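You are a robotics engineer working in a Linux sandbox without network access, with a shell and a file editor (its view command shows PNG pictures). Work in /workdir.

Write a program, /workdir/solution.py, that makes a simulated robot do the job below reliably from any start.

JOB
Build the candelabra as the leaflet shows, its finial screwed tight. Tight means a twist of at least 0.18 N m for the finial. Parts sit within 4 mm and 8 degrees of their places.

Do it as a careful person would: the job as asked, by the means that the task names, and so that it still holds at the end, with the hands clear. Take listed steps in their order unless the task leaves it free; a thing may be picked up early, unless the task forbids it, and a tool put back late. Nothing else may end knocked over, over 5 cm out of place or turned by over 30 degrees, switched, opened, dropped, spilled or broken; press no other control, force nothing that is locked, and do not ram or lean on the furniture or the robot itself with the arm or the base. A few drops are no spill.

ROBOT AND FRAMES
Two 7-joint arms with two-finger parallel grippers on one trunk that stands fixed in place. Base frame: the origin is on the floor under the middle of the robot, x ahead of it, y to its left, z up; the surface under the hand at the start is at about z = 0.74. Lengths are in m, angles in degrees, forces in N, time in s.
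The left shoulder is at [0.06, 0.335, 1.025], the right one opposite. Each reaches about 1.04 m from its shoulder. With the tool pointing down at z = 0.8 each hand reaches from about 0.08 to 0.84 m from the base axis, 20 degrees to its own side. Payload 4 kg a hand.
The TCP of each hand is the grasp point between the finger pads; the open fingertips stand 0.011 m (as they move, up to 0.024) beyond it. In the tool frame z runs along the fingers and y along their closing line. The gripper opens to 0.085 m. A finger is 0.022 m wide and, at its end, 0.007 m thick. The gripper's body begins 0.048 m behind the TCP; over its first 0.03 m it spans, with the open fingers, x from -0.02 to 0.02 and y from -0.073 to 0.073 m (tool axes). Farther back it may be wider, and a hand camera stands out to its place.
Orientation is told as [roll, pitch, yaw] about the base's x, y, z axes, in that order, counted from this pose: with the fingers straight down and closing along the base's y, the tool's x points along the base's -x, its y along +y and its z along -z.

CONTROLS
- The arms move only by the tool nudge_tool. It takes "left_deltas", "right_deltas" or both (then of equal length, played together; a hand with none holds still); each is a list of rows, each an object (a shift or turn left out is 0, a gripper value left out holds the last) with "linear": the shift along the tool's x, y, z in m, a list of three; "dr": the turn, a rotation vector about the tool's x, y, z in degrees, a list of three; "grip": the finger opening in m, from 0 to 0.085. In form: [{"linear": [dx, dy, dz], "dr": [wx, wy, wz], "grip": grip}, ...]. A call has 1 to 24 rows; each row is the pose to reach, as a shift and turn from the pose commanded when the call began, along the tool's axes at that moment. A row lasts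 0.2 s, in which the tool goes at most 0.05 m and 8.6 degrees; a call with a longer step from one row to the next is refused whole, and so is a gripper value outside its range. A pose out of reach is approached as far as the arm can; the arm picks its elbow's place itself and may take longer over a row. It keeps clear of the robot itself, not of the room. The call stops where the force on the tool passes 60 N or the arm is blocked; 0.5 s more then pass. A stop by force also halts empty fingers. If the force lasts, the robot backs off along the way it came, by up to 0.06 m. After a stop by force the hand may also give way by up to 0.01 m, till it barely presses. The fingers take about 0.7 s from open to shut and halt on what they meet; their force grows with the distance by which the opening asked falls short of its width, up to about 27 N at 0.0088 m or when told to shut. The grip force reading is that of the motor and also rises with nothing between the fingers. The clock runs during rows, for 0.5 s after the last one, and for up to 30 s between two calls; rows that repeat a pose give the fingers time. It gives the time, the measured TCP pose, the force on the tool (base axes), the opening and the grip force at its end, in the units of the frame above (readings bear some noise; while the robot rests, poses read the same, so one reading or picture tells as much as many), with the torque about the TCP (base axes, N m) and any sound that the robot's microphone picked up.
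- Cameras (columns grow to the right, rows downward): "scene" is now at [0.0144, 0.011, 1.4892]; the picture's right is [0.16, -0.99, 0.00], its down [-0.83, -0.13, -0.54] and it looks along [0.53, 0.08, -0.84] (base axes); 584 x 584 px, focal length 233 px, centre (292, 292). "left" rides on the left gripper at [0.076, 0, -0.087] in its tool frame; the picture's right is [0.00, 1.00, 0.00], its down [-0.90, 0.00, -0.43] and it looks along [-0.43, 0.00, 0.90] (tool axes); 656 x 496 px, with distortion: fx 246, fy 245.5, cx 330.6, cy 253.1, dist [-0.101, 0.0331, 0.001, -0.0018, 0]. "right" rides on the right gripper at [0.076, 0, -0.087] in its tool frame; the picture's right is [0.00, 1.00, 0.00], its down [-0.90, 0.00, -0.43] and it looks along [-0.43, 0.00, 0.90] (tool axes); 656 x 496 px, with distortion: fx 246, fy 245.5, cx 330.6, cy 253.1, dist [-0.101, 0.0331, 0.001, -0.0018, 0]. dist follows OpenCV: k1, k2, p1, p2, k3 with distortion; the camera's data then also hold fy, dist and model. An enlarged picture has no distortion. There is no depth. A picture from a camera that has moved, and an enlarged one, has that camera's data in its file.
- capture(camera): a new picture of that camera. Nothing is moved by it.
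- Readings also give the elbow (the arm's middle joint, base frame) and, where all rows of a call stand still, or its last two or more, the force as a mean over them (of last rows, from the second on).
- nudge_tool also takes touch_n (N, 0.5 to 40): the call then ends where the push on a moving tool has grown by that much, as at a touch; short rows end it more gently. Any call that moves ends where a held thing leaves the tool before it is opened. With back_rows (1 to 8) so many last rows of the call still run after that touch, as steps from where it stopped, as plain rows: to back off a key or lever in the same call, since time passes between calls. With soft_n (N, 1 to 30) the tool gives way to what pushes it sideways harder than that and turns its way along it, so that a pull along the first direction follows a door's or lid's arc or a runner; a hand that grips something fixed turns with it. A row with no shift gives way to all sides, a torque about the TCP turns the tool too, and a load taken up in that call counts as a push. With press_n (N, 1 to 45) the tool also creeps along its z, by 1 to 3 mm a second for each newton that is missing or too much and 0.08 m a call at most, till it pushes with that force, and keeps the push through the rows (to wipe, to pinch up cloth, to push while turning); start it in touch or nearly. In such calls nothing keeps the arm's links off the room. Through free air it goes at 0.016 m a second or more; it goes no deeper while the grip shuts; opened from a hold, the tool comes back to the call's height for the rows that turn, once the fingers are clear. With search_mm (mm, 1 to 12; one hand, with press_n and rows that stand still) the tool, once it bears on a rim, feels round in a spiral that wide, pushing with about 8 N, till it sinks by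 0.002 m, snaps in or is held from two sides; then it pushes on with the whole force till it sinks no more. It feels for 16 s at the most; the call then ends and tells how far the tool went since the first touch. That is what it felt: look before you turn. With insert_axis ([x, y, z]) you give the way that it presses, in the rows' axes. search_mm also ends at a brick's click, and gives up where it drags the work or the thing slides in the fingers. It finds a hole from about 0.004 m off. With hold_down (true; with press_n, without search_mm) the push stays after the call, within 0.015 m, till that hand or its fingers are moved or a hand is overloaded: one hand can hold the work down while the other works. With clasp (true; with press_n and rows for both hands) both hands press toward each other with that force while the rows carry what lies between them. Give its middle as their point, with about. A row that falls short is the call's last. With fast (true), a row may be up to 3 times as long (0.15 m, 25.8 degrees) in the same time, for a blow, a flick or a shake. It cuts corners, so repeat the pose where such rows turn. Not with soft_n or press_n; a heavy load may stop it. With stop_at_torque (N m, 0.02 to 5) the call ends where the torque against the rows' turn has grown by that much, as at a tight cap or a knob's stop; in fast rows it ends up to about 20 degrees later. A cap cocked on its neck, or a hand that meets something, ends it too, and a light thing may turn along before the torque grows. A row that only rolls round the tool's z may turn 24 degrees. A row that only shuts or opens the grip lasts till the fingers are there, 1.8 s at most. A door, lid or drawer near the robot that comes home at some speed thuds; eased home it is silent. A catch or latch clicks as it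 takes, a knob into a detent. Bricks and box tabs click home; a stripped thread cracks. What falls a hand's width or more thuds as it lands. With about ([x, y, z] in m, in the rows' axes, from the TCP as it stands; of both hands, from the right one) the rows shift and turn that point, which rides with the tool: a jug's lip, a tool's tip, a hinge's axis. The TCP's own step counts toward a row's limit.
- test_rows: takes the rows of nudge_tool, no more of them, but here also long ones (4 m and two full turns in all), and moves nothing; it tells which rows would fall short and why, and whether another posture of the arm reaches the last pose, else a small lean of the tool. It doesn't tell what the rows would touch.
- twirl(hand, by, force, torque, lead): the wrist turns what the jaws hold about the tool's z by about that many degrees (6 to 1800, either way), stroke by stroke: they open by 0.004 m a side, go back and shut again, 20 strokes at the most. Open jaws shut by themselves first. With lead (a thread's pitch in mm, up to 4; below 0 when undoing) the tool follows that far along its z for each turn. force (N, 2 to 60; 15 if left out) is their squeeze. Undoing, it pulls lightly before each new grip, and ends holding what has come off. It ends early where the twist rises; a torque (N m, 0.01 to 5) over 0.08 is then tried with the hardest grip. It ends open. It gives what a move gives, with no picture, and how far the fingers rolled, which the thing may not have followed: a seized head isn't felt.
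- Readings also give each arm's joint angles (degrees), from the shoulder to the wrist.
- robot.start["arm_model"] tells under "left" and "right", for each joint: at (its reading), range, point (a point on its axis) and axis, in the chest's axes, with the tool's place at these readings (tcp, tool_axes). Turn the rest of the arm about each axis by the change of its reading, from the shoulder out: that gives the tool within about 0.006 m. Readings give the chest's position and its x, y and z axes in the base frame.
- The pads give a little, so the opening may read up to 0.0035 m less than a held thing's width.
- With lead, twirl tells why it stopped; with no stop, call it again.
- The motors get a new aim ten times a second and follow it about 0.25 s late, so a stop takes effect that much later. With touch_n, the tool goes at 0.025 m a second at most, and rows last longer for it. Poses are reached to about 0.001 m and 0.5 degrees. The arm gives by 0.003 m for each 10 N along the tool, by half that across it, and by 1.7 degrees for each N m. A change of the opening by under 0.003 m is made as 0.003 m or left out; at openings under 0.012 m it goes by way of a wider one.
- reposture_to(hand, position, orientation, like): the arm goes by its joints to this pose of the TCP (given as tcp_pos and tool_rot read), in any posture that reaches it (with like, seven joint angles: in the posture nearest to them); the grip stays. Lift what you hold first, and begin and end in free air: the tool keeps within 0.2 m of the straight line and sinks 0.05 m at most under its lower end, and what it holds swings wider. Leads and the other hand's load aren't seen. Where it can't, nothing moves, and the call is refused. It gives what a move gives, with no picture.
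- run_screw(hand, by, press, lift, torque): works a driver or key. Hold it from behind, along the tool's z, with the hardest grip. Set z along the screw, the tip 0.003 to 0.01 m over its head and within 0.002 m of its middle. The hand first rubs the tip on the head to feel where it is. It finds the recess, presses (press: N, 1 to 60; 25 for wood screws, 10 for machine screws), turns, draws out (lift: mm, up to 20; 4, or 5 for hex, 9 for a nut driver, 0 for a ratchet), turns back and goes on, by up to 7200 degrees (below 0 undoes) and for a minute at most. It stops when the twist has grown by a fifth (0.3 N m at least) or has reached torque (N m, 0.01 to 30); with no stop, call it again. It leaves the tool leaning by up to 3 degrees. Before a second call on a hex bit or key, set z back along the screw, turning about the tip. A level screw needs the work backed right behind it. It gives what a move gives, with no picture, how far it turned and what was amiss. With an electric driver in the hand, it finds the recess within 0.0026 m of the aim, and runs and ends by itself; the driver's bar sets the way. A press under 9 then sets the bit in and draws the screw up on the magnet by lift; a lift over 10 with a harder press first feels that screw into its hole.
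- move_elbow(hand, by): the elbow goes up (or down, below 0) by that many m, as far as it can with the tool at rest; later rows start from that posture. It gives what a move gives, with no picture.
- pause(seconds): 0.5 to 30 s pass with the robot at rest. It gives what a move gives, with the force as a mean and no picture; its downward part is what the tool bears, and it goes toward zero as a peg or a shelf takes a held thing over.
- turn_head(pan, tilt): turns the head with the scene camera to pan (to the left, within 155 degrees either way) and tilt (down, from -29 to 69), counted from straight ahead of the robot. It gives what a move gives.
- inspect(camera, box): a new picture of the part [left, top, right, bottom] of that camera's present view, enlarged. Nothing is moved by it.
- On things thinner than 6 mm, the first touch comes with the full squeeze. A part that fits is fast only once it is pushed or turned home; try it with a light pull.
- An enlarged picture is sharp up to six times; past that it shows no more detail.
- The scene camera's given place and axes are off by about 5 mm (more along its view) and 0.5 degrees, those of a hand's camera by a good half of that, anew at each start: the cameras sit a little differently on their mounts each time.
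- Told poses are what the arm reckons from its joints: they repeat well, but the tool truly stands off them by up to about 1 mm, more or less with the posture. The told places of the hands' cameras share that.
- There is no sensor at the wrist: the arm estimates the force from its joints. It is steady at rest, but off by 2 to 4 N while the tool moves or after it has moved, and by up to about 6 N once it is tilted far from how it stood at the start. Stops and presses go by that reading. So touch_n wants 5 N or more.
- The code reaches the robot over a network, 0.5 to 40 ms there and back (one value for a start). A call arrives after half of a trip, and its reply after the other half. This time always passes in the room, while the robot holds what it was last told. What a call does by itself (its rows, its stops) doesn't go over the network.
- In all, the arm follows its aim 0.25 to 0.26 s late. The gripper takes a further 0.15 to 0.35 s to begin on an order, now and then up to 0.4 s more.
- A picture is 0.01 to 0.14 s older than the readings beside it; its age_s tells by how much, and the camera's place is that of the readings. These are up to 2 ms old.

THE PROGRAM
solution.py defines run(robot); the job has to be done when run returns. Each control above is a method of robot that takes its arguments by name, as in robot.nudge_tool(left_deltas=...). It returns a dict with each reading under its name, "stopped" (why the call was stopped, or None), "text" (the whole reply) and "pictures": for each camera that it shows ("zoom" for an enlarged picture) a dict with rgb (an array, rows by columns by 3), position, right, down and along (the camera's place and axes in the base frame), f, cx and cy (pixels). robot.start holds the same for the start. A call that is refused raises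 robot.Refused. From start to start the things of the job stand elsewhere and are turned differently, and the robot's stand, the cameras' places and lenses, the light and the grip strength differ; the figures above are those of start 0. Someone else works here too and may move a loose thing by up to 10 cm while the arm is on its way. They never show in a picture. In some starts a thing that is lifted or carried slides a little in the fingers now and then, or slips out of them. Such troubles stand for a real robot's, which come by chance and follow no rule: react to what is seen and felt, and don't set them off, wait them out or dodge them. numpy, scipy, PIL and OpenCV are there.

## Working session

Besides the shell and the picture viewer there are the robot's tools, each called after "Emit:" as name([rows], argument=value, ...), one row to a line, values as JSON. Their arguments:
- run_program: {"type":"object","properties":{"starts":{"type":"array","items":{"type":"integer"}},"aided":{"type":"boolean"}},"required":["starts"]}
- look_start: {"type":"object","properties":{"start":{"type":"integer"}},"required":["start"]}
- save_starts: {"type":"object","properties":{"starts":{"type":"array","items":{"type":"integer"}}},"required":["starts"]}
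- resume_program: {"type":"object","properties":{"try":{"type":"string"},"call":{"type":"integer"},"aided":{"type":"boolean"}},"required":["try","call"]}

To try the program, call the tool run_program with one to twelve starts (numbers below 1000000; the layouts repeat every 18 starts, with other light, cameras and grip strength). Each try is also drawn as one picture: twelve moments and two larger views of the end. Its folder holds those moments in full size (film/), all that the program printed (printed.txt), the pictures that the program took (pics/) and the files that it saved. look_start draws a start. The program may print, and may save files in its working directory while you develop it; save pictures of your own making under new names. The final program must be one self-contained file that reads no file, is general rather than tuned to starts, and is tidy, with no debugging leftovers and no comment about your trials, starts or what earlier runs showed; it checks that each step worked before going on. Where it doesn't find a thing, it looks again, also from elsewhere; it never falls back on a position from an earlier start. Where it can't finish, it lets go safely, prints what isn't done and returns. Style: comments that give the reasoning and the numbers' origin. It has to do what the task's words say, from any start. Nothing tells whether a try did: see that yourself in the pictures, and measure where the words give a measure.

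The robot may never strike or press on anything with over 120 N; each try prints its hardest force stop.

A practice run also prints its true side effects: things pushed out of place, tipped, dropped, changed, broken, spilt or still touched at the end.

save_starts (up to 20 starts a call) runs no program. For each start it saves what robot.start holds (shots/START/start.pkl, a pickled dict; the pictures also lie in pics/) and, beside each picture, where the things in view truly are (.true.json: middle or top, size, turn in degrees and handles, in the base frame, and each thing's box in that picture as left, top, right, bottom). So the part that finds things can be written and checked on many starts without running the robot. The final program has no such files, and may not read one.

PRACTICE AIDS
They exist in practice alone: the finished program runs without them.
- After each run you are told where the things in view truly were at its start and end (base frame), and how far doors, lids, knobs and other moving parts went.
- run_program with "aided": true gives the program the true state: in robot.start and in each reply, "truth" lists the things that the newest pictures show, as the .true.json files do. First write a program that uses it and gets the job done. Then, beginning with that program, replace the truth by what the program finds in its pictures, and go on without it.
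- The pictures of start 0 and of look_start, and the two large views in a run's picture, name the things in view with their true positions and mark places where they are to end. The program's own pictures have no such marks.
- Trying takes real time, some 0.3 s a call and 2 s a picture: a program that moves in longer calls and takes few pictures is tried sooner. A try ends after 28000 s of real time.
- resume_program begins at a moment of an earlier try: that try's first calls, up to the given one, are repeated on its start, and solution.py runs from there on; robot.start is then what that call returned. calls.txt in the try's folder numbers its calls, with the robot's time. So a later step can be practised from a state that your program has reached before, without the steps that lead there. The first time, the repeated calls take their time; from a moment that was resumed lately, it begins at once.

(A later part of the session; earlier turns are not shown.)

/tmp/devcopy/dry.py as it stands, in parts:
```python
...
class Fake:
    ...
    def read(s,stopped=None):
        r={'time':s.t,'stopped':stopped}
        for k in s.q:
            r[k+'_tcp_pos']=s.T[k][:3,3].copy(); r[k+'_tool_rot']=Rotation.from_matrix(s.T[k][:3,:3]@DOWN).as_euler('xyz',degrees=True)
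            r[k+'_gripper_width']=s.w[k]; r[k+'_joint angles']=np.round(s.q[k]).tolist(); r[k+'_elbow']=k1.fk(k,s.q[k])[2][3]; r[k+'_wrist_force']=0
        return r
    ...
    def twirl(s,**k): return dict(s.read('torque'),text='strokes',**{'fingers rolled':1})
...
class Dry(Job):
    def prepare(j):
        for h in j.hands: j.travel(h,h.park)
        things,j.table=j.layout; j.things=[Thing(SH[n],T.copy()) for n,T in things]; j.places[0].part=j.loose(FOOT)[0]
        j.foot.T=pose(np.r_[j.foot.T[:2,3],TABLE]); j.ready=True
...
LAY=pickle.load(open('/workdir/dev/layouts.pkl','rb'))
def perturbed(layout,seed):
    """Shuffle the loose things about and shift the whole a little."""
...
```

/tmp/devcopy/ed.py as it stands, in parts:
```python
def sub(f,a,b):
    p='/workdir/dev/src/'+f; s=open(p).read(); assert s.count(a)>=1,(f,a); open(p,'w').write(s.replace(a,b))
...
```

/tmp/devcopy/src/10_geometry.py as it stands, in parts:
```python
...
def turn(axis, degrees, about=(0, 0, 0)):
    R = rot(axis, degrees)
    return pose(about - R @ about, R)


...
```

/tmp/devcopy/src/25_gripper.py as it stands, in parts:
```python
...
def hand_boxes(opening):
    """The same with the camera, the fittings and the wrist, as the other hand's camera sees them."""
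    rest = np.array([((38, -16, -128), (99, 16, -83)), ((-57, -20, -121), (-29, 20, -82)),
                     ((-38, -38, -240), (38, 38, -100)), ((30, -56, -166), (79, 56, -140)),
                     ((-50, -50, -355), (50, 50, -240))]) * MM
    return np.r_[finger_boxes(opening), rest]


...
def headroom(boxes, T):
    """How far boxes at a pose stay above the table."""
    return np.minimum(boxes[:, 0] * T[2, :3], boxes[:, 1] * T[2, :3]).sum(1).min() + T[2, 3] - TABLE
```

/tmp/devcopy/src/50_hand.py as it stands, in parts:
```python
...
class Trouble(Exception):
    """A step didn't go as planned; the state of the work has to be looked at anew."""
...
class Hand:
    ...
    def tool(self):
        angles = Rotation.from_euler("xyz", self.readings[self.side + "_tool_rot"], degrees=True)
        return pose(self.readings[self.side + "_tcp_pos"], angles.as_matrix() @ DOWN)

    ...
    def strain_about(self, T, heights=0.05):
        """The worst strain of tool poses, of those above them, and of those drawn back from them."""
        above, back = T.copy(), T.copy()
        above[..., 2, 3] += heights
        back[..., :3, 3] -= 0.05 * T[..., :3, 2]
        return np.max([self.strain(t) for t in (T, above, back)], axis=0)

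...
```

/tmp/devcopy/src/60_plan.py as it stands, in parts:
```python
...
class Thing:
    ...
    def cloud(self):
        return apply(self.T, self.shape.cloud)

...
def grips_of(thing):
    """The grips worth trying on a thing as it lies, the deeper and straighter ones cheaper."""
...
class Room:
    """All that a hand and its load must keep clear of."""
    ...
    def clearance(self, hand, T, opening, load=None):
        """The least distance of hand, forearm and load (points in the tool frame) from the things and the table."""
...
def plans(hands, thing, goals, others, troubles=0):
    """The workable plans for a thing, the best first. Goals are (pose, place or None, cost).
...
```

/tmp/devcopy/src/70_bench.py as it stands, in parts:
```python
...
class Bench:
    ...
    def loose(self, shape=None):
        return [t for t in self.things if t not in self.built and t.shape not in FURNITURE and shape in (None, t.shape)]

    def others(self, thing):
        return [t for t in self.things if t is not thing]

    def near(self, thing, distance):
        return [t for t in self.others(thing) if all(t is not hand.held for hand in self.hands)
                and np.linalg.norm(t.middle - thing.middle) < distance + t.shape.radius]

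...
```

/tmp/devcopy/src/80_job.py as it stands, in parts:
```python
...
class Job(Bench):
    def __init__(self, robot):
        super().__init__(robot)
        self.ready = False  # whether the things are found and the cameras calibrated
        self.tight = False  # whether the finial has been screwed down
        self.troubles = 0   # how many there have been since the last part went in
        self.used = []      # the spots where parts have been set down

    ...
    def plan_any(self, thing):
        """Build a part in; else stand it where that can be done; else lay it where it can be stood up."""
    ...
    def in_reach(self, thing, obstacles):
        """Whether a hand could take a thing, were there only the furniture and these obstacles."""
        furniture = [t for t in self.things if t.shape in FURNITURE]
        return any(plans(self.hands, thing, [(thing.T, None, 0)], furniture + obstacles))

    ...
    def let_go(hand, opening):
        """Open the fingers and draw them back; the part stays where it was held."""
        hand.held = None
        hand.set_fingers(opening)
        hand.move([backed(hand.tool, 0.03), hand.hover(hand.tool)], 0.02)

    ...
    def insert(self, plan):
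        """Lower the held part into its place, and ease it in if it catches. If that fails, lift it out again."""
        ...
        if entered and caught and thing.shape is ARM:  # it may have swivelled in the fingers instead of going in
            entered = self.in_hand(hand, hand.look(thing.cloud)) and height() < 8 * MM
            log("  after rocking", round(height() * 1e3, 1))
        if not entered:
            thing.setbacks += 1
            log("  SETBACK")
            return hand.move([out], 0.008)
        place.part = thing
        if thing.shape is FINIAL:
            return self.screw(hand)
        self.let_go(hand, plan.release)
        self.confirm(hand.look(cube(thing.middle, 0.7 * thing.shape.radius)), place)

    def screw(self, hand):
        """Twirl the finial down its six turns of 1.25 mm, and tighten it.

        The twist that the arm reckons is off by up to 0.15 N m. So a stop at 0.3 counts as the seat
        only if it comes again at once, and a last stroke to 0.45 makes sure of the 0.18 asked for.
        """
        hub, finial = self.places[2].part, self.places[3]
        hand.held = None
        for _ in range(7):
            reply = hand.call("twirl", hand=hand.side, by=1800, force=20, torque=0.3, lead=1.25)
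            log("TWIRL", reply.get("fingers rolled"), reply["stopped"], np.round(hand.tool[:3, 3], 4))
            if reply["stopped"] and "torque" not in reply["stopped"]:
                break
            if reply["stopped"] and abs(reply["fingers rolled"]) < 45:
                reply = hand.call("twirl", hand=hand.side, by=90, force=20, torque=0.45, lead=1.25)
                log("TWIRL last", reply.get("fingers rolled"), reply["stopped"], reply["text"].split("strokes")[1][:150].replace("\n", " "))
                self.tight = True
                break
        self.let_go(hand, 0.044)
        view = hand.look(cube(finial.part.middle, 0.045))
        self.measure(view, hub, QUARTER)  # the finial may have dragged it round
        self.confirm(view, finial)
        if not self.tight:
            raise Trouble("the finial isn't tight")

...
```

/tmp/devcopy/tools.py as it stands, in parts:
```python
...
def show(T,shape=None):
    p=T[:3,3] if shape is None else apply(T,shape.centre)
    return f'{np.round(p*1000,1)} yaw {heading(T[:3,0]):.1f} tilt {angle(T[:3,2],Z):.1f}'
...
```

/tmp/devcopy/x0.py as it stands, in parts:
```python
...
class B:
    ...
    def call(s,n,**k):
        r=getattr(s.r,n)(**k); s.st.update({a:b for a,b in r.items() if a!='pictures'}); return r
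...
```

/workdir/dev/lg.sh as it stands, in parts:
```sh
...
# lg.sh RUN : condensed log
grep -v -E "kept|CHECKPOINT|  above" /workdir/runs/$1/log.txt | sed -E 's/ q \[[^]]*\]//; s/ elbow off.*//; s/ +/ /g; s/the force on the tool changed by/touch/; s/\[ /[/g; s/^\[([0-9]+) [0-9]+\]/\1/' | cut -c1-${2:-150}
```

```bash
cd /workdir; cat dev/ed.py; cat > /tmp/e.py <<'EOF'
from ed import *
import re
s=open('src/80_job.py').read()
a=s.index('    def screw(self, hand):'); b=s.index('        self.let_go(hand, 0.044)')
s=s[:a]+'''    def twirl(self, hand, by, torque):
        """Returns how far the fingers rolled before the twist stopped them, or None if it didn't."""
        reply = hand.call("twirl", hand=hand.side, by=by, force=20, torque=torque, lead=1.25)
        log("TWIRL", torque, reply.get("fingers rolled"), reply["stopped"], np.round(hand.tool[:3, 3], 4))
        rolled = abs(reply.get("fingers rolled", 0))
        self.turns += rolled / 360
        return rolled if "torque" in (reply["stopped"] or "") else None

    def screw(self, hand):
        """Twirl the finial down its six turns of 1.25 mm, and tighten it.

        The twist that the arm reckons is off by up to 0.15 N m, so a stop at 0.3 counts as the seat
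        only if it comes again at once. A weak grip slips before that twist; it has given all it can
        after a seventh turn. Then a stroke toward 0.45 adds a margin, and the 0.18 asked for must stop the next.
        """
        hub, finial = self.places[2].part, self.places[3]
        hand.held = None
        for _ in range(8):
            rolled = self.twirl(hand, 1800, 0.3)
            if self.turns > 7 or (rolled is not None and rolled < 45):
                self.twirl(hand, 90, 0.45)
                if self.twirl(hand, 90, 0.18) is not None:
                    self.tight = True
                    break
'''+s[b:]
s=s.replace('''        if thing.shape is FINIAL:
            return self.screw(hand)''','''        if thing.shape is FINIAL:
            self.turns = 0
            return self.screw(hand)''')
s=s.replace('''        self.troubles = 0   # how many''','''        self.turns = 0      # how far it has been twirled since it was put on the rod
        self.troubles = 0   # how many''')
open('src/80_job.py','w').write(s)
EOF
cd dev; PYTHONPATH=.:$PYTHONPATH python3 /tmp/e.py; grep -h "TWIRL" ../runs/0[12]*/log.txt | grep -v -E "None|twist at the wrist" | cut -c1-200 | head
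```

```text
def sub(f,a,b):
    p='/workdir/dev/src/'+f; s=open(p).read(); assert s.count(a)>=1,(f,a); open(p,'w').write(s.replace(a,b))
def cut(f,a,b,new):
    p='/workdir/dev/src/'+f; s=open(p).read(); i=s.index(a); j=s.index(b,i+1) if b else len(s); open(p,'w').write(s[:i]+new+s[j:])
```

```bash
cd /workdir; cat dev/src/60_plan.py
```

```text
# ---------------------------------------------------------------- the things and their places

class Thing:
    def __init__(self, shape, T):
        self.shape, self.T = shape, T
        self.setbacks = 0      # how often it has failed to go in since it was taken
        self.examined = False  # whether a hand's camera has had a close look at it

    @property
    def middle(self):
        return apply(self.T, self.shape.centre)

    @property
    def cloud(self):
        return apply(self.T, self.shape.cloud)

    @property
    def skin(self):
        return apply(self.T, self.shape.skin)

    @property
    def tilt(self):
        return angle(self.T[:3, 2], Z)


class Place:
    """Where a part belongs: at a fixed pose on the part of another place."""

    def __init__(self, shape, base, offset, entry):
        self.shape, self.base, self.offset = shape, base, offset
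        self.entry = entry * MM  # how far above its seat the part first meets what it goes on or into
        self.part = None
        self.cover = None        # the place right on top of this one

    @property
    def T(self):
        return self.base.part.T @ self.offset


def places_of_the_leaflet():
    """All places in the leaflet's order; the heights follow from the parts' sizes."""
    foot = Place(FOOT, None, None, 0)
    ball, hub, finial = (Place(shape, foot, pose(Z * height * MM), 148 - height)
                         for shape, height in ((BALL, 60), (HUB, 110), (FINIAL, 136)))
    arms = [Place(ARM, hub, turn(Z, 90 * k) @ pose(np.array([20.6, 0, 5.6]) * MM), 20.4) for k in range(4)]
    dishes = [Place(DISH, arm, pose(np.array([91, 0, 35.8]) * MM), 24.2) for arm in arms]
    candles = [Place(CANDLE, arm, pose(np.array([91, 0, 40]) * MM), 20) for arm in arms]
    for lower, upper in zip([foot, ball, hub, *arms, *dishes], [ball, hub, finial, *dishes, *candles]):
        lower.cover = upper
    return [foot, ball, hub, finial, *arms, *dishes, *candles]


# ---------------------------------------------------------------- grips

class Grip:
    """A way to hold a shape. `tool` is the tool's pose in the shape's frame.

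    The pads close along y on a point that lies `depth` beyond the TCP. The tool comes from the
    shape's top, leaning about y by `pitch`; above 0 that puts the camera over the part.
    """

    def __init__(self, point, y, pitch, depth, width, cost, fine=True):
        z = rot(y, pitch) @ -Z if abs(y[2]) < 0.5 else rot(Z, pitch) @ X
        self.tool = pose(np.array(point) * MM - depth * MM * z, np.c_[np.cross(y, z), y, z])
        self.width, self.cost = width * MM, cost
        self.fine = fine  # good enough to build the part in with


def on_axis(tool):
    """Whether a tool (in a round part's frame) can twirl it: within 3 degrees and 2 mm of its axis."""
    return angle(tool[:3, 2], -Z) < 3 and np.hypot(*tool[:2, 3]) < 2 * MM


def present_grip(hand):
    """The grip that a hand has on what it holds, after any sliding."""
    grip = copy.copy(hand.grip)
    grip.tool = inverse(hand.hold)
    grip.fine = on_axis(grip.tool) if hand.held.shape is FINIAL else grip.fine
    return grip


def grips_of(thing):
    """The grips worth trying on a thing as it lies, the deeper and straighter ones cheaper."""
    shape, standing = thing.shape, thing.tilt < 35
    level = heading(np.cross(thing.T[2, :3], Z))  # the closing line that is level on a lying part
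    around = np.arange(15, 375, 30 if shape is BALL else 15) if standing else (level, level + 180)
    pitches = (0, 30, 45, -30) if standing else (45, -45, 33, -33, 57, -57, 90, -90)

    def round_grips(point, width, depths, azimuths=around, cost=0.0, fine=True):
        return [Grip(point, along(a), p, d, width, cost + 0.3 * k + 0.1 * (p < 0), fine)
                for a in azimuths for p in pitches for k, d in enumerate(depths)]

    if shape is FOOT:
        return round_grips((0, 0, 120), 8, (8,))
    if shape is BALL:
        return round_grips((0, 0, 25), 49, (6, 12))
    if shape is HUB:
        return round_grips((0, 0, 15), 60, (7, 13, 18))
    if shape is DISH:
        return round_grips((0, 0, 14), 59, (9, 14, 18))
    if shape is CANDLE:
        return round_grips((0, 0, 85), 20, (6,) if standing else (17, 23))
    if shape is FINIAL:
        grips = round_grips((0, 0, 35), 26, (8,) if standing else (14, 20.5))
        for grip in grips:
            grip.fine = on_axis(grip.tool)
        down = heading(-thing.T[2, :3])  # held from end to end, it can only be laid down elsewhere
        return grips + [Grip((0, 0, 30), y, down + lean, depth, 60, 2, False) for y in (Z, -Z)
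                        for lean in (0, 20, -20, 35, -35) for depth in (8, 13) if not standing]
    # An arm is built in by the top of its arch, with the peg toward the camera, which then sees the
    # socket. Lying, it is taken by its cup, which has to be closed on in the arm's plane.
    sides = (0, 180, 15, 165, -15, 195)
    cup = round_grips((91, 0, 50), 26.8, (17, 20), around if standing else sides, 1, False)
    arch = [Grip((23, 0, 45), y, p, d, 9.6, 0.3 * k, y is Y) for y in (Y, -Y)
            for p in (0, 20, -20, 35, -35) for k, d in enumerate((8, 15))]
    return arch + cup if standing else cup


# ---------------------------------------------------------------- planning a pick and a placing

class Plan:
    """A hand takes a thing with a grip and sets it at a goal: a place, or a spot on the table."""

    def __init__(self, hand, thing, grip, rise, goal, place):
        self.hand, self.thing, self.grip, self.rise, self.goal, self.place = hand, thing, grip, rise, goal, place
        self.put = goal @ grip.tool
        self.opening = self.release = None  # how wide the fingers stand before the pick and after the placing

    @property
    def pick(self):
        return self.thing.T @ self.grip.tool

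    def lift(self, pick):
        """The way out from the pick: clear of any hole the part stands in, then back along the tool."""
        up = shifted(pick, self.rise)
        return [up, up if self.thing.shape is FOOT else backed(up, 0.04)]

    def over(self, put):
        """Where the part waits above its goal, off to the side so that the camera sees the goal."""
        if self.place is None:
            return shifted(put, 0.035 * Z)
        above, aside = shifted(put, Z * (self.place.entry + 0.022)), -unit(put[:3, 0] * (1, 1, 0))
        camera, part = apply(above, CAMERA), apply(above @ inverse(self.grip.tool), self.thing.shape.centre)
        # The foot lies far below, so a part that is 17 degrees in radius in the picture can hide all of it.
        hidden = self.place.base.shape is FOOT and angle(part - camera, self.place.base.part.T[:3, 3] - 0.04 * aside - camera) < 12
        return next((T for d in (0.1,) * int(hidden) + (0.04, 0.02)
                     if np.isfinite(self.hand.strain(T := shifted(above, d * aside)))), above)


class Room:
    """All that a hand and its load must keep clear of."""

    def __init__(self, things):
        self.points = np.concatenate([t.cloud for t in things])
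        self.tall = self.points[self.points[:, 2] > TABLE + 0.1]
        self.tree = cKDTree(self.points)

    def distance(self, points):
        """How near some points come to the things, up to 35 mm."""
        return self.tree.query(points, distance_upper_bound=0.035)[0].min(initial=0.035)

    def rise(self, thing):
        """The shift that takes a thing 7 mm clear of whatever it stands in, on or against."""
        up, heights = thing.T[:3, 2] if thing.tilt < 12 else Z, np.arange(0.008, 0.1, 0.004)
        return up * next((h for h in heights if self.distance(thing.cloud + up * h) > 7 * MM), heights[-1])

    def clearance(self, hand, T, opening, load=None):
        """The least distance of hand, forearm and load (points in the tool frame) from the things and the table."""
        boxes = hand_boxes(opening)
        least = min(headroom(boxes, T) + 2 * MM, gap(boxes, T, self.points))
        if load is not None:
            load = apply(T, load)
            least = min(least, self.distance(load) - 4 * MM, load[:, 2].min() - TABLE + 0.005)
        # The forearm is 0.05 m in radius; as much again at the elbow, whose place the robot picks.
        _, elbow, wrist, _ = hand.links(T[:3, 3], T[:3, 2])
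        share = np.clip((self.tall - wrist) @ (elbow - wrist) / hand.FORE ** 2, 0, 1)
        distance = np.linalg.norm(self.tall - wrist - share[:, None] * (elbow - wrist), axis=1)
        return (distance - 0.055 - 0.05 * share).min(initial=least)

    def along(self, hand, path, opening, load=None, enough=0.0):
        """The least clearance along a path; the search ends at the first that isn't enough."""
        least = 1
        for T in [path[0]] + steps(path, 0.015, 8):
            least = min(least, self.clearance(hand, T, opening, load))
            if least < enough:
                break
        return least

    def sidestep(self, hand, T, opening, load):
        """The nearest pose beside T from which the way up is free, if there is one."""
        least = min(0.012, self.clearance(hand, T, opening, load) - 2 * MM)
        for distance, bearing in [(0, 0), *itertools.product((0.04, 0.08, 0.12), range(0, 360, 45))]:
            S = shifted(T, distance * along(bearing))
            if (np.isfinite(hand.strain(S)) and self.along(hand, [S, shifted(S, 0.15 * Z)], opening, load, 0.018) > 0.018
                    and self.along(hand, [T, S], opening, load, least) > least):
                return S
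        return T

    def routes(self, hand, A, B, opening, load=None):
        """The free ways between two poses as rows: first the wide and low ones, last those round a corner.

        The arm follows 0.25 s late and cuts corners by about half a row, so narrow ways get short rows.
        """
        ends = [self.clearance(hand, T, opening, load) for T in (A, B)]
        for spare, widening, round_corners in ((0.025, 0.3, False), (0.012, 0.1, False), (0.012, 0, True)):
            out, back = (self.sidestep(hand, T, opening, load) if round_corners else T for T in (A, B))
            for height in np.arange(min(A[2, 3], B[2, 3]), TABLE + 0.46, 0.035):
                path = [A, *hand.route(out, back, height), B]
                if all(self.clearance(hand, T, opening, load)
                       > min(spare, *(end - 2 * MM + widening * apart(T, E)[0] for end, E in zip(ends, (A, B))))
                       for T in steps(path, 0.02, 10)):
                    yield steps(path, 1.8 * spare, 8)


def plans(hands, thing, goals, others, troubles=0):
    """The workable plans for a thing, the best first. Goals are (pose, place or None, cost).

    After troubles the grips' costs are shuffled a little, so that what failed isn't simply repeated.
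    """
    shape, room = thing.shape, Room(others)
    holders = [hand for hand in hands if hand.held is thing]
    grips = [present_grip(hand) for hand in holders] or grips_of(thing)
    grips = [g for g in grips if goals and (g.fine or goals[0][1] is None)]
    if not grips:
        return
    hands, rise = holders or hands, room.rise(thing)
    tools = np.array([g.tool for g in grips])
    picks, puts = thing.T @ tools, np.array([g[0] for g in goals]) @ tools[:, None]
    heights = np.array([0.035 if place is None else place.entry + 0.03 for _, place, _ in goals])
    random, costs = np.random.default_rng(troubles), []
    for hand in hands:
        # Turning and travelling cost time, and the hand that is at work already is the nearer one.
        rolls = hand.roll(picks)
        first = (hand.strain_about(picks) + [g.cost for g in grips] + min(troubles, 4) * 0.4 * random.random(len(grips))
                 + abs(rolls - hand.roll(hand.tool)) / 900 + np.linalg.norm(thing.middle - hand.tool[:3, 3]) / 2)
        first = np.zeros(1) if holders else first
        costs.append(first[:, None] + hand.strain_about(puts, heights) + [g[2] for g in goals]
                     + abs(hand.roll(puts) - rolls[:, None]) / 900)
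    costs = np.array(costs)
    checked = {}

    def freedom(plan, at, T, way, load):
        """The best opening for the fingers at a pose, and the clearance on the ways in and out."""
        key = (plan.hand.side, T is plan.goal, *np.round(at[:3].ravel(), 3))
        if key not in checked:
            width, own = plan.grip.width, apply(T, shape.cloud)
            best = (-1, 0)
            if gap(hand_boxes(width + 3 * MM), at, own) > 0:
                for spare in (0.018, 0.009):
                    opening = min(width + spare, FULL)
                    free = room.along(plan.hand, [at, backed(at, HOVER)], opening)
                    free = min(free, *(3 * MM + gap(hand_boxes(opening), backed(at, d), own) for d in (0, 0.015, 0.03)))
                    best = max(best, (free, opening), key=lambda b: min(b[0], 7 * MM))
                    if best[0] > 7 * MM or best[0] < -0.01:
                        break
            if best[0] > 0:
                best = min(best[0], room.along(plan.hand, [at, *way], width),
                           room.clearance(plan.hand, way[-1], width, load)), best[1]
            checked[key] = best
        return checked[key]

    waiting = []
    for index in np.argsort(costs, axis=None)[:np.isfinite(costs).sum()]:
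        while waiting and waiting[0][0] <= costs.flat[index]:
            yield heapq.heappop(waiting)[2]
        h, g, k = np.unravel_index(index, costs.shape)
        plan = Plan(hands[h], thing, grips[g], rise, *goals[k][:2])
        load = apply(inverse(plan.grip.tool), shape.cloud)
        at_pick, plan.opening = (1, None) if holders else freedom(plan, plan.pick, thing.T, plan.lift(plan.pick), load)
        if at_pick < 2.5 * MM:
            continue
        at_goal, plan.release = freedom(plan, plan.put, plan.goal, [shifted(plan.put, Z * heights[k]), plan.over(plan.put)], load)
        if at_goal >= 2.5 * MM:
            plan.cost = costs.flat[index] + sum(max(0, 1 - free / (7 * MM)) for free in (at_pick, at_goal))
            heapq.heappush(waiting, (plan.cost, index, plan))
    while waiting:
        yield heapq.heappop(waiting)[2]
```

```bash
cd /workdir; cat dev/src/70_bench.py
```

```text
# ---------------------------------------------------------------- knowing where things are

KIT = {LEAFLET: 1, RACK: 1, BLOCK: 1, FOOT: 1, CANDLE: 4, HUB: 1, DISH: 4, ARM: 4, FINIAL: 1, BALL: 1}
FURNITURE = (LEAFLET, RACK, BLOCK)


def skins(things):
    return np.concatenate([t.skin for t in things if t.shape not in (BALL, LEAFLET)] + [np.zeros((0, 3))])


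def cube(middle, half):
    return middle + half * np.array(list(itertools.product((-1, 1), repeat=3)))


class Bench:
    """The two hands, and what is known of the table and the things on it."""

    def __init__(self, robot):
        self.robot = robot
        readings = dict(robot.start)
        self.hands = [Hand(robot, readings, side) for side in ("left", "right")]
        self.places = places_of_the_leaflet()
        self.things = []
        self.table = None              # its outline
        self.lens = robot.capture(camera="scene")["pictures"]["scene"]
        self.head = None               # the last view of the head camera
        self.gone = []                 # things that a close look didn't find where they seemed to be
        self.head_error = np.zeros(3)  # what has to be added to a place seen by the head camera

    @property
    def foot(self):
        return self.places[0].part

    @property
    def built(self):
        return [p.part for p in self.places if p.part]

    @property
    def holder(self):
        return next((hand for hand in self.hands if hand.held), None)

    def nearer_hand(self, point):
        """The nearer of the free hands."""
        return min(self.hands, key=lambda hand: (hand is self.holder, np.linalg.norm(point - hand.shoulder)))

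    def loose(self, shape=None):
        return [t for t in self.things if t not in self.built and t.shape not in FURNITURE and shape in (None, t.shape)]

    def others(self, thing):
        return [t for t in self.things if t is not thing]

    def near(self, thing, distance):
        return [t for t in self.others(thing) if all(t is not hand.held for hand in self.hands)
                and np.linalg.norm(t.middle - thing.middle) < distance + t.shape.radius]

    def missing(self, known=None):
        shapes = [t.shape for t in (self.things if known is None else known)]
        return [shape for shape, count in KIT.items() for _ in range(count - shapes.count(shape))]

    # -------- travelling

    def make_room(self, hand):
        """Only one hand is over the table at a time."""
        for other in self.hands:
            if other is not hand and apart(other.tool, other.park)[0] > 0.02:
                self.travel(other, other.park)

    def travel(self, hand, goal, grip=None):
        """Bring a hand, and what it holds, to a pose."""
        if goal is not hand.park:
            self.make_room(hand)
        distance, degrees = apart(hand.tool, goal)
        if distance < 2 * MM and degrees < 1 and grip is None:
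            return
        load = apply(hand.hold, hand.held.shape.cloud) if hand.held else None
        if self.things:
            routes = Room(self.others(hand.held)).routes(hand, hand.tool, goal, max(hand.opening, grip or 0), load)
            path = next(filter(hand.can_follow, itertools.islice(routes, 8)), None)
        else:
            path = steps(hand.route(hand.tool, goal, hand.park[2, 3]), 0.045, 8)
        if path is None:
            raise Trouble(f"no free way for the {hand.side} hand")
        hand.move(path, grip=grip)

    def viewpoint(self, hand, point, distance, roll=None, slant=(0.2, 0)):
        """A free pose, fingers down, with the camera about that far above a point.

        `slant` moves the camera along the tool's x and y, as a share of the distance.
        """
        room = Room(self.others(hand.held))
        roll = np.clip(hand.roll(hand.tool), -100, 100) if roll is None else roll
        for more in (0, 0.05, 0.1, 0.15, 0.2):
            position = point + (distance + more + CAMERA[2]) * Z
            axes = hand.compose(hand.within_reach(position, -Z), -Z, roll)[:3, :2]
            T = hand.compose(hand.within_reach(position + axes @ (distance * np.array(slant) - CAMERA[:2]), -Z), -Z, roll)
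            if room.clearance(hand, T, FULL) > 0.025:
                break
        return T

    # -------- finding things

    def search(self, view, shapes, known):
        """The things of these shapes that a view shows besides some known ones."""
        finder, things = Finder(view, self.table), []
        for thing in known:
            finder.strike(thing.shape, thing.T)
        for shape in dict.fromkeys(shapes):
            found = []
            for holder in (t for t in [*known, *things] if shape is CANDLE and t.shape is BLOCK):
                # Candles in their block hide each other, so its holes are tried, the nearest first.
                holes = apply(holder.T, np.array([(x, 0, 6) for x in (-87, -29, 29, 87)]) * MM)
                for hole in sorted(holes, key=lambda p: np.linalg.norm(p - view.T[:3, 3])):
                    T, quality = fit_pose(CANDLE, [view], pose(hole), spread(2, 0.5))
                    if finder.merit(CANDLE, T, quality) > CANDLE.least and len(found) < shapes.count(CANDLE):
                        found.append((T, finder.merit(CANDLE, T, quality)))
                        finder.strike(CANDLE, T)
            found += finder.find(shape, shapes.count(shape) - len(found), self.table)
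            things += [Thing(shape, T) for T, _ in found]
            log("found", shape.name, [(np.round(apply(T, shape.centre), 3).tolist(), round(m, 2)) for T, m in found])
        return things

    def head_view(self):
        """The whole table, pieced together from enlarged pictures of the head camera."""
        for hand in self.hands:
            self.travel(hand, hand.park)
        self.hands[0].call("turn_head", pan=3, tilt=56)
        tiles = [self.robot.inspect(camera="scene", box=[u, v, u + 150, v + 150])["pictures"]["zoom"]
                 for v in (150, 285) for u in (82, 217, 352)]
        view = self.head = View(mosaic(tiles), np.eye(4))
        view.T = shifted(view.T, self.head_error)
        if self.table is None:
            self.table = Finder(view).table_outline()
        keep(view, [], "head")
        return view

    def renew(self, old, new):
        """Put things that were found anew in the place of the old ones. Returns those that are no longer seen."""
        unseen = []
        for thing in old:
            same = [t for t in new if t.shape is thing.shape and np.linalg.norm(t.middle - thing.middle) < 0.015]
            if not same:
                unseen.append(thing)
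            elif apart(same[0].T, thing.T)[1] < 15:
                same[0].T = thing.T  # it may have been measured from near by
        self.things = [t for t in self.things if t not in old] + new
        return unseen

    def find_fixtures(self, view):
        """Find the furniture in the head's view, and the foot if it has moved. What is built goes along with it."""
        furniture = self.search(view, FURNITURE, [])
        self.renew([t for t in self.things if t.shape in (new.shape for new in furniture)], furniture)
        if self.foot and not self.stands_still(view):
            for foot in self.search(view, [FOOT], furniture):
                move = pose((foot.middle - self.foot.middle) * (1, 1, 0))
                for thing in self.built:
                    thing.T = move @ thing.T

    def find_parts(self, view, askew=()):
        """Find the parts that lie on the table in the head's view. Returns those that are no longer seen."""
        old = [t for t in self.loose() if t not in askew and all(t is not hand.held for hand in self.hands)]
        known = [t for t in self.things if t not in old]
        return self.renew(old, self.search(view, self.missing(known), known + self.gone))

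    def survey(self):
        view = self.head_view()
        self.find_fixtures(view)
        self.find_parts(view)

    def sweep(self, first=()):
        """Look for what is missing from above with the hands' cameras: at some points, then all over the table."""
        for x, y in [*(p[:2] for p in first), *itertools.product((0.38, 0.62), (0.39, 0.13, -0.13, -0.39))]:
            if not self.missing():
                break
            hand, point = self.hands[int(y < 0)], np.array([x, y, TABLE])
            self.travel(hand, self.viewpoint(hand, point, 0.42), FULL)
            view = hand.look(cube(point, (0.19, 0.19, 0.02)))
            keep(view, [], "sweep")
            self.things += self.search(view, self.missing(), self.things)

    def stands_still(self, view):
        others = skins([t for t in self.built if t is not self.foot])
        T, quality = fit_pose(FOOT, [view], self.foot.T, spread((3, 3, 0.3), 0.1), others=others)
        log("  foot still?", np.round((T - self.foot.T)[:3, 3] * 1e3, 1), round(quality, 2))
        return quality > 0.4 and apart(T, self.foot.T)[0] < 5 * MM

    def calibrate(self, hand):
        """Learn how a hand's camera really sits, from the foot seen with the wrist turned four ways."""
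        for _ in range(3):
            views, seen = [], []
            for roll, slant in ((-125, (0.3, 0.35)), (-45, (-0.1, -0.3)), (35, (0, 0.3)), (125, (0.3, -0.35))):
                self.travel(hand, self.viewpoint(hand, self.foot.T[:3, 3], 0.28, roll * hand.sign, slant), FULL)
                views.append(hand.look(np.r_[cube(self.foot.T[:3, 3], (0.09, 0.09, 0)), self.foot.cloud]))
                seen.append(Finder(views[-1]).refine(FOOT, self.foot.T)[0][:3, 3])
            guess, others = np.mean(seen, axis=0), skins(self.near(self.foot, 0.1))

            def correction(x):
                return nudged(np.eye(4), x, np.eye(4))

            def place(x):
                return [inverse(v.told @ correction(x)) @ pose(np.r_[guess[:2], TABLE] + x[6:]) for v in views]

            x, quality = fit(FOOT, views, place, np.r_[spread(4, 0.4), 0.01, 0.01, 0.0004], None,
                             [apply(inverse(v.T), others) for v in views], (9, 6, 4, 2.5, 1.5, 1, 0.6, 0.6))
            for v, T in zip(views, place(x)): keep(v, [(FOOT, v.T @ T)], "cal")
            log("calibrate", hand.side, np.round(x[:3] * 1e3, 1), np.round(np.degrees(x[3:6]), 2), np.round(guess + x[6:], 4), round(quality, 2))
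            if quality > 0.45:
                hand.correction = correction(x)
                return np.r_[guess[:2] + x[6:8], TABLE]
            self.survey()
        raise Trouble("the foot can't be made out with the hand's camera")

    def locate(self, finder, thing, guess):
        """Fit a loose thing anew near a guess; returns the merit of the fit, its quality and the pose."""
        shape, view, others = thing.shape, finder.view, skins(self.near(thing, 0.1))
        T = finder.refine(shape, guess)[0]
        T, quality = fit_pose(shape, [view], T, shape.unrest, others=others, tries=6, enough=shape.good)
        if quality < shape.good or shape is ARM:  # it may rest on something, up to the rack's 26 mm nearer
            sight = unit(view.T[:3, 3] - apply(T, shape.centre))
            freer = max((fit_pose(shape, [view], shifted(T, sight * nearer), spread(4, 8), others=others, tries=3, enough=0.7)
                         for nearer in np.arange(0, 0.031, 0.006)), key=lambda f: f[1])
            cloud = apply(freer[0], shape.cloud)
            rests = cloud[:, 2].min() < TABLE + 6 * MM or Room(self.others(thing)).distance(cloud) < 7 * MM
            if rests and freer[1] > quality + 0.05:  # a freer fit always finds a little more
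                T, quality = freer
        merit = finder.merit(shape, T, quality)
        log("  locate", shape.name, np.round((apply(T, shape.centre) - thing.middle) * 1e3, 1), "at", np.round(apply(T, shape.centre), 4), "tilt", round(angle(T[:3, 2], Z), 1), "q", round(quality, 2), "merit", round(merit, 2))
        return merit, quality, T

    def close_look(self, hand, thing):
        """Look at a loose thing and its neighbours from where the hand is."""
        view = hand.look(np.r_[cube(thing.middle, (0.09, 0.09, 0)), thing.cloud])
        finder, shape = Finder(view, self.table), thing.shape
        neighbours = self.near(thing, 0.07)
        for other in neighbours:
            share = view.shows(apply(finder.seen_from, other.cloud)).mean()
            if other not in self.built and share > (0.4 if other.shape in FURNITURE else 0.9):
                T, quality = fit_pose(other.shape, [view], other.T, other.shape.unrest, others=skins(self.near(other, 0.1)))
                if quality > other.shape.good and apart(T, other.T)[0] < 0.01:
                    other.T = T
        merit, quality, T = self.locate(finder, thing, thing.T)
        clear = quality > 0.75 and merit > 0.5 * shape.least  # its edges leave no doubt
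        if not clear and merit < 2 * shape.least:  # it may lie otherwise than it seemed from afar
            for other in neighbours:
                finder.strike(other.shape, other.T)
            square = cv2.convexHull(cube(thing.middle, 0.04 + shape.radius)[:, :2].astype(np.float32))
            fits = [self.locate(finder, thing, guess) for guess, _ in finder.copy().find(shape, 1, square)]
            merit, _, T = max([(merit, quality, T)] + fits, key=lambda f: f[0])
        keep(view, [(shape, T)] + [(t.shape, t.T) for t in neighbours], "look_" + shape.name)
        if not clear and merit < shape.least:
            self.gone.append(Thing(shape, thing.T))
            raise Trouble(f"the {shape.name} isn't where it was")
        thing.T, thing.examined = T, True

    def side_view(self, hand):
        """What a hand holds, in an enlarged picture of the head camera."""
        lens, seen = self.lens, apply(inverse(self.head.T), hand.held.middle)
        middle = np.clip(lens["f"] * seen[:2] / seen[2] + (lens["cx"], lens["cy"]), 50, lens["rgb"].shape[0] - 50).astype(int)
        picture = self.robot.inspect(camera="scene", box=[int(v) for v in (*(middle - 48), *(middle + 48))])["pictures"]["zoom"]
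        view = View(picture, np.eye(4), hand.tool, hand_boxes(hand.opening))
        view.T = shifted(view.T, self.head_error)
        return view

    def in_hand(self, hand, view):
        """Measure how the held part sits in the fingers, where it may have slid; tells whether that worked."""
        shape, guess, frame = hand.held.shape, view.tool @ hand.hold, view.tool @ pose(Z * 0.01)
        # The hand's camera sees an arm edge-on, so the head's is asked too; x[6:] is that camera's own error.
        views = [view, self.side_view(hand)] if shape is ARM else [view]

        def place(x):
            return [pose(x[6:] * (v is not view)) @ inverse(v.T) @ nudged(guess, x, frame) for v in views]

        # It slides and swivels between the pads; out of their plane it can hardly turn.
        sigma = np.r_[spread((2, 0.8, 3), (0.7, 4, 0.1 if hand.grip.fine else 1.5)), np.array([2.5, 2.5, 8]) * MM]
        x, quality = fit_often(shape, views, place, sigma, None, 24, 0.9 * shape.good)
        if quality < 0.7 * shape.good:  # it may have slid far
            wide = fit_often(shape, views, place, sigma * (2, 1, 2, 1, 4, 1, 1, 1, 1), None, 40, 0.9 * shape.good)
            x, quality = wide if wide[1] > quality + 0.1 else (x, quality)
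        T = nudged(guess, x, frame)
        change = apart(hand.hold, inverse(view.tool) @ T)
        log("  in hand", shape.name, np.round((inverse(view.tool) @ T - hand.hold)[:3, 3] * 1e3, 1), round(change[1], 1), "q", round(quality, 2), np.round(x[6:] * 1e3, 1))
        if shape is ARM: keep_pair(views, guess, T, hand)
        if quality < 0.5 * shape.good:
            keep(view, [(shape, T)], "lost_" + shape.name)
            return False
        hand.hold, hand.held.T = inverse(view.tool) @ T, T
        return True
```

```bash
cd /workdir/dev; cat > /tmp/e.py <<'EOF'
from ed import *
sub('80_job.py','''        rolled = abs(reply.get("fingers rolled", 0))
        self.turns += rolled / 360
        return rolled if "torque" in (reply["stopped"] or "") else None
''','''        rolled, why = abs(reply.get("fingers rolled", 0)), reply["stopped"]
        self.turns += rolled / 360
        if why and "torque" not in why:
            raise Trouble(f"the twirling was stopped: {why}")
        return rolled if why else None
''')
EOF
PYTHONPATH=.:$PYTHONPATH python3 /tmp/e.py; cat tools.py | head -40; cat x1.py; cat > /tmp/x55.py <<'EOF'
import sys; sys.path.insert(0,'/workdir/dev')
from dry import *
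import matplotlib
EOF
python3 /tmp/x55.py
```

```text
import glob,os,sys,pickle,json,time,numpy as np,cv2
HERE=os.path.dirname(os.path.abspath(__file__))
def source(upto='99'): return ''.join(open(f).read() for f in sorted(glob.glob(HERE+'/src/*.py')) if os.path.basename(f)[:2]<=upto)
def log(*a): print(*a)
def keep(*a): pass
def checkpoint(*a): pass
def keep_pair(*a): pass
def posture_text(h): return ""
exec(compile(source('90'),'src','exec'))
from mont import mont
def load(run): return pickle.load(open(f'{HERE}/../runs/{run}/pics.pkl','rb'))
def overlay(view,items,scale=1,im=None,others=None):
    if im is None:
        im=view.rgb[:,:,::-1]; im=np.clip(im*max(1,110/im.mean()),0,255).astype('u1'); im=cv2.resize(im,None,fx=scale,fy=scale,interpolation=cv2.INTER_CUBIC)
    for shape,T in items:
        C=inverse(view.T)@T
        i,n,o=contour(shape,C,None if others is None else apply(inverse(view.T),others)); s=apply(C,shape.points[i]); k=view.shows(s)
        for p,oo in zip((view.project(s)[k]+.5)*scale-.5,o[k]): cv2.circle(im,(int(p[0]*8),int(p[1]*8)),6,(0,255,0) if oo else (255,255,0),-1,cv2.LINE_AA,3)
    return im
def show(T,shape=None):
    p=T[:3,3] if shape is None else apply(T,shape.centre)
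    return f'{np.round(p*1000,1)} yaw {heading(T[:3,0]):.1f} tilt {angle(T[:3,2],Z):.1f}'
SH={s.name:s for s in KIT}
def kept(path):
    d,items,things=pickle.load(open(path,'rb')); v=View.__new__(View); v.__dict__.update(d); v.rgb=v.rgb.astype('f4'); v.boxes=d.get('boxes',finger_boxes(d['opening']) if d.get('opening') is not None else ()); v.level=cv2.GaussianBlur(v.rgb,(0,0),3)+8
    return v,[(SH[n],T) for n,T in items],[Thing(SH[n],T) for n,T in things]
from dry import *
tools.log=print
j=Dry(Fake()); j.layout=kept_layout('030_start45'); j.prepare()
for t in j.things: print(t.shape.name,show(t.T,t.shape))
d=min(j.loose(DISH),key=lambda t:np.linalg.norm(t.middle-(.78,.1,.75)))
t0=time.time(); print(j.in_reach(d,[]),j.in_reach(d,[j.foot]),time.time()-t0)
print([(t.shape.name,np.round(t.middle,2)) for t in j.overshadowed()],time.time()-t0)
print(j.plan_aside(d), len(j.stands(j.foot,d)))Traceback (most recent call last):
  File "/tmp/x55.py", line 3, in <module>
    import matplotlib
ModuleNotFoundError: No module named 'matplotlib'
```

```bash
cd /workdir/dev; cat > /tmp/x55.py <<'EOF'
import sys; sys.path.insert(0,'/workdir/dev')
from dry import *
tools.log=print; tools.posture_text=lambda h:''
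j=Dry(Fake()); j.layout=perturbed(LAY[55%18],55); j.prepare()
for t in j.things: print(t.shape.name,show(t.T,t.shape))
f=j.loose(FINIAL)[0]
print(j.in_reach(f,[]), j.in_reach(f,j.loose()), [t.shape.name for t in j.near(f,0.1)])
im=np.zeros((700,700,3),'u1')
for t in j.things:
    for p in t.cloud[np.argsort(t.cloud[:,2])]: cv2.circle(im,(int(350-p[1]*500),int(650-p[0]*500)),1,(0,0,255) if t is f else (255,int(min(255,(p[2]-.74)*1500)),80),-1)
cv2.imwrite('/tmp/a.png',im)
print(len(list(plans(j.hands,f,[(f.T,None,0)],[t for t in j.things if t.shape in FURNITURE]))))
print('strain',[np.sort(h.strain_about(np.array([f.T@g.tool for g in grips_of(f)])))[:5] for h in j.hands])
EOF
python3 /tmp/x55.py
```

```text
leaflet [ 790.1 -228.9  874. ] yaw -2.5 tilt 0.2
rack [ 496.8 -176.2  757.3] yaw 5.4 tilt 0.3
block [579.  444.2 756.4] yaw 13.2 tilt 0.1
foot [576.9 126.3 814. ] yaw 0.0 tilt 0.0
candle [493.2 423.4 812.3] yaw 0.0 tilt 0.3
candle [550.1 436.9 812.2] yaw -0.0 tilt 0.3
candle [606.8 450.4 812.1] yaw -0.0 tilt 0.2
candle [663.3 463.6 812.3] yaw 0.0 tilt 0.2
hub [446.3 264.7 753.3] yaw -56.7 tilt 0.4
dish [763.7 224.8 748.7] yaw 29.4 tilt 0.5
dish [399.8 354.5 749. ] yaw 176.8 tilt 0.7
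dish [365.8 245.6 749. ] yaw 152.4 tilt 0.6
dish [619.1 567.  748.5] yaw -140.0 tilt 0.1
arm [ 478.3 -226.8  755. ] yaw -43.5 tilt 76.3
arm [382.6 -38.4 773.2] yaw -172.9 tilt 2.3
arm [394.5  36.1 769.2] yaw -82.7 tilt 1.7
arm [ 293.3 -201.7  774. ] yaw 134.9 tilt 2.3
finial [789.   47.7 752.1] yaw 89.3 tilt 89.9
ball [265.5 160.5 765.1] yaw -22.0 tilt 0.1
False False ['leaflet']
0
strain [array([inf, inf, inf, inf, inf]), array([inf, inf, inf, inf, inf])]
```

View /tmp/a.png

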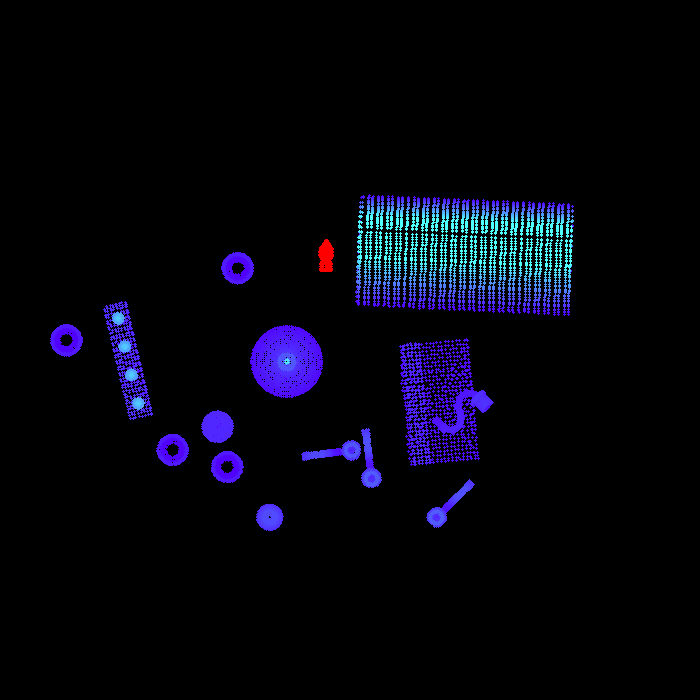

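```bash
cd /workdir/dev; cat > /tmp/e.py <<'EOF'
from ed import *
sub('60_plan.py',"(45, -45, 33, -33, 57, -57, 90, -90)","(45, -45, 33, -33, 57, -57, 90, -90, 120, -120)")
EOF
PYTHONPATH=.:$PYTHONPATH python3 /tmp/e.py; python3 dry.py 55 & cd ..; for r in runs/0[123]*_start*; do [ -f $r/log.txt ] && grep -B4 -E "TROUBLE.*(left the|slipped|came out|no longer)" $r/log.txt | grep -E "gripped|plan|miss|TROUBLE" | sed -E 's/ q \[[^]]*\]//; s/ elbow off.*//; s/ +/ /g' | cut -c1-130 | sed "s|^|${r#runs/} |"; done | tail -60; wait
```

```text
018_start20 [491 44] plan dish right tilt 0 1 roll -30 -30 open 0.077 0.077 cost 0.09 to [0.433 0.065 0.888] True rise 0.008
018_start20 [497 44] gripped 0.0587 roll -30
018_start20 [501 44] miss [ 72.4 98.6 -53.2] 1.7 roll -30
018_start20 [501 44] TROUBLE the right hand didn't arrive: stopped in row 5 (right hand): the held thing left the tool; the commanded pose is 
018_start20 [526 50] TROUBLE the dish has slipped in the fingers
020_start22 [509 53] plan arm left tilt 34 58 roll -37 -107 open 0.045 0.045 cost 3.83 to [ 0.536 -0.476 0.741] False rise 0.008
020_start22 [516 53] gripped 0.0259 roll -37
020_start22 [518 53] miss [0.4 0.1 0.5] 0.4 roll -38
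020_start22 [518 53] TROUBLE the left hand didn't arrive: stopped in row 3 (left hand): the held thing left the tool; the commanded pose is no
020_start22 [1206 186] miss [ 1.6 -1.6 6.7] 0.7 roll -71
020_start22 [1206 186] TROUBLE the right hand didn't arrive: it fell short
020_start22 [1208 186] miss [ 506.6 594.5 -196.7] 42.9 roll -62
020_start22 [1208 186] TROUBLE the right hand didn't arrive: stopped in row 4 (right hand): the held thing left the tool; the commanded pose i
020_start25 [485 60] plan arm right tilt 22 20 roll 86 105 open 0.028 0.028 cost 0.65 to [0.521 0.026 0.856] True rise 0.008
020_start25 [490 60] gripped 0.01 roll 85
020_start25 [494 60] miss [ 6.4 2.5 -6.5] 1.2 roll 105
020_start25 [494 60] TROUBLE the right hand didn't arrive: stopped in row 4 (right hand): the held thing left the tool; the commanded pose is 
021_start22 [226 46] plan finial left tilt 32 57 roll -126 -28 open 0.044 0.044 cost 2.26 to [0.49 0.18 0.74] False rise 0.008
021_start22 [233 46] gripped 0.0257 roll -126
021_start22 [235 46] miss [-0.6 0. 0.5] 0.0 roll -124
021_start22 [235 46] TROUBLE the left hand didn't arrive: stopped in row 3 (left hand): the held thing left the tool; the commanded pose is no
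021_start28 [659 86] plan dish right tilt 0 1 roll 3 3 open 0.077 0.077 cost 0.3 to [ 0.586 -0.089 0.891] True rise 0.008
021_start28 [665 86] gripped 0.0575 roll 2
021_start28 [667 86] miss [ 0.2 -0.3 -0.6] 0.1 roll 2
021_start28 [667 86] TROUBLE the right hand didn't arrive: stopped in row 2 (right hand): the held thing left the tool; the commanded pose is 
021_start28 [716 108] plan dish right tilt 0 0 roll 56 55 open 0.077 0.077 cost 0.4 to [0.394 0.023 0.89 ] True rise 0.008
021_start28 [723 108] gripped 0.058 roll 57
021_start28 [725 108] miss [ -71.3 196. -137.2] 15.3 roll 57
021_start28 [725 108] TROUBLE the right hand didn't arrive: stopped in row 1 (right hand): the held thing left the tool; the commanded pose is
021_start33 [118 28] plan hub left tilt 0 0 roll 86 110 open 0.078 0.078 cost 0.38 to [0.613 0.04 0.85 ] True rise 0.008
021_start33 [126 28] gripped 0.0595 roll 86
021_start33 [130 28] miss [44.1 87.9 18.9] 2.5 roll 101
021_start33 [130 28] TROUBLE the left hand didn't arrive: stopped in row 7 (left hand): the held thing left the tool; the commanded pose is no
030_start38 [164 51] plan hub right tilt 30 30 roll -61 109 open 0.078 0.078 cost 1.48 to [ 0.518 -0.009 0.85 ] True rise 0.008
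030_start38 [172 51] gripped 0.0592 roll -61
030_start38 [177 51] miss [259.7 -37.3 -51.4] 121.6 roll -45
030_start38 [177 51] TROUBLE the right hand didn't arrive: stopped in row 4 (right hand): the held thing left the tool; the commanded pose is 
030_start38 [404 105] plan finial right tilt 1 0 roll 28 23 open 0.044 0.044 cost 0.25 to [ 0.518 -0.008 0.876] True rise 0.008
030_start38 [409 105] gripped 0.0255 roll 27
030_start38 [411 105] miss [-0.4 0.2 0.8] 0.0 roll 28
030_start38 [411 105] TROUBLE the right hand didn't arrive: stopped in row 3 (right hand): the held thing left the tool; the commanded pose is
030_start43 [196 41] plan finial left tilt 32 57 roll -95 -44 open 0.044 0.044 cost 2.29 to [0.64 0.45 0.74] False rise 0.008
030_start43 [203 41] gripped 0.0256 roll -94
030_start43 [205 41] miss [-0.3 -0.2 0.7] 0.1 roll -94
030_start43 [205 41] TROUBLE the left hand didn't arrive: stopped in row 2 (left hand): the held thing left the tool; the commanded pose is no
031_start51 [198 40] plan finial right tilt 28 57 roll -38 110 open 0.044 0.044 cost 2.39 to [0.49 0.33 0.74] False rise 0.008
031_start51 [204 40] gripped 0.0255 roll -38
031_start51 [206 40] miss [-0.4 -0.2 -0.2] 0.0 roll -39
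031_start51 [206 40] TROUBLE the right hand didn't arrive: stopped in row 2 (right hand): the held thing left the tool; the commanded pose is 
031_start53 [139 31] plan hub right tilt 0 0 roll -5 11 open 0.078 0.078 cost 0.37 to [0.499 0.07 0.85 ] True rise 0.008
031_start53 [146 32] gripped 0.0595 roll -5
031_start53 [148 32] miss [-0.6 0.1 -0.4] 0.1 roll -5
031_start53 [148 32] TROUBLE the right hand didn't arrive: stopped in row 3 (right hand): the held thing left the tool; the commanded pose is 
55 built 3 picks 2 trouble 14 why 0 nocarry 0 resets 0 t 198 cpu 74 
```

```bash
cd /workdir/dev; cat >> /tmp/x55.py <<'EOF'
for g in grips_of(f)[:44]:
    T=f.T@g.tool
    s=[h.strain_about(T[None])[0] for h in j.hands]
    if np.isfinite(min(s)): print(np.round(T[:3,2],2),np.round(T[:3,3],3),np.round(s,2),round(headroom(hand_boxes(0.044),T)*1e3,1),round(Room(j.others(f)).clearance(j.hands[0],T,0.044)*1e3,1), round(gap(hand_boxes(0.029),T,f.cloud)*1e3,1))
print(j.plan_any(f))
EOF
python3 /tmp/x55.py | tail -12
```

```text
arm [394.5  36.1 769.2] yaw -82.7 tilt 1.7
arm [ 293.3 -201.7  774. ] yaw 134.9 tilt 2.3
finial [789.   47.7 752.1] yaw 89.3 tilt 89.9
ball [265.5 160.5 765.1] yaw -22.0 tilt 0.1
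False False ['leaflet']
0
strain [array([0.3769768 , 0.37800215, 0.58260608, 0.58795628,        inf]), array([0.29071496, 0.3227431 , 0.4912451 , 0.52789747,        inf])]
[ 0.5  -0.01 -0.87] [0.787 0.048 0.764] [0.59 0.53] -0.1 -9.8 1.9
[ 0.5  -0.01 -0.87] [0.784 0.048 0.77 ] [0.58 0.49] 5.5 -9.8 1.9
[ 0.5  -0.01 -0.87] [0.787 0.048 0.764] [0.38 0.32] -0.1 -9.8 1.9
[ 0.5  -0.01 -0.87] [0.784 0.048 0.77 ] [0.38 0.29] 5.5 -9.8 1.9
None
```

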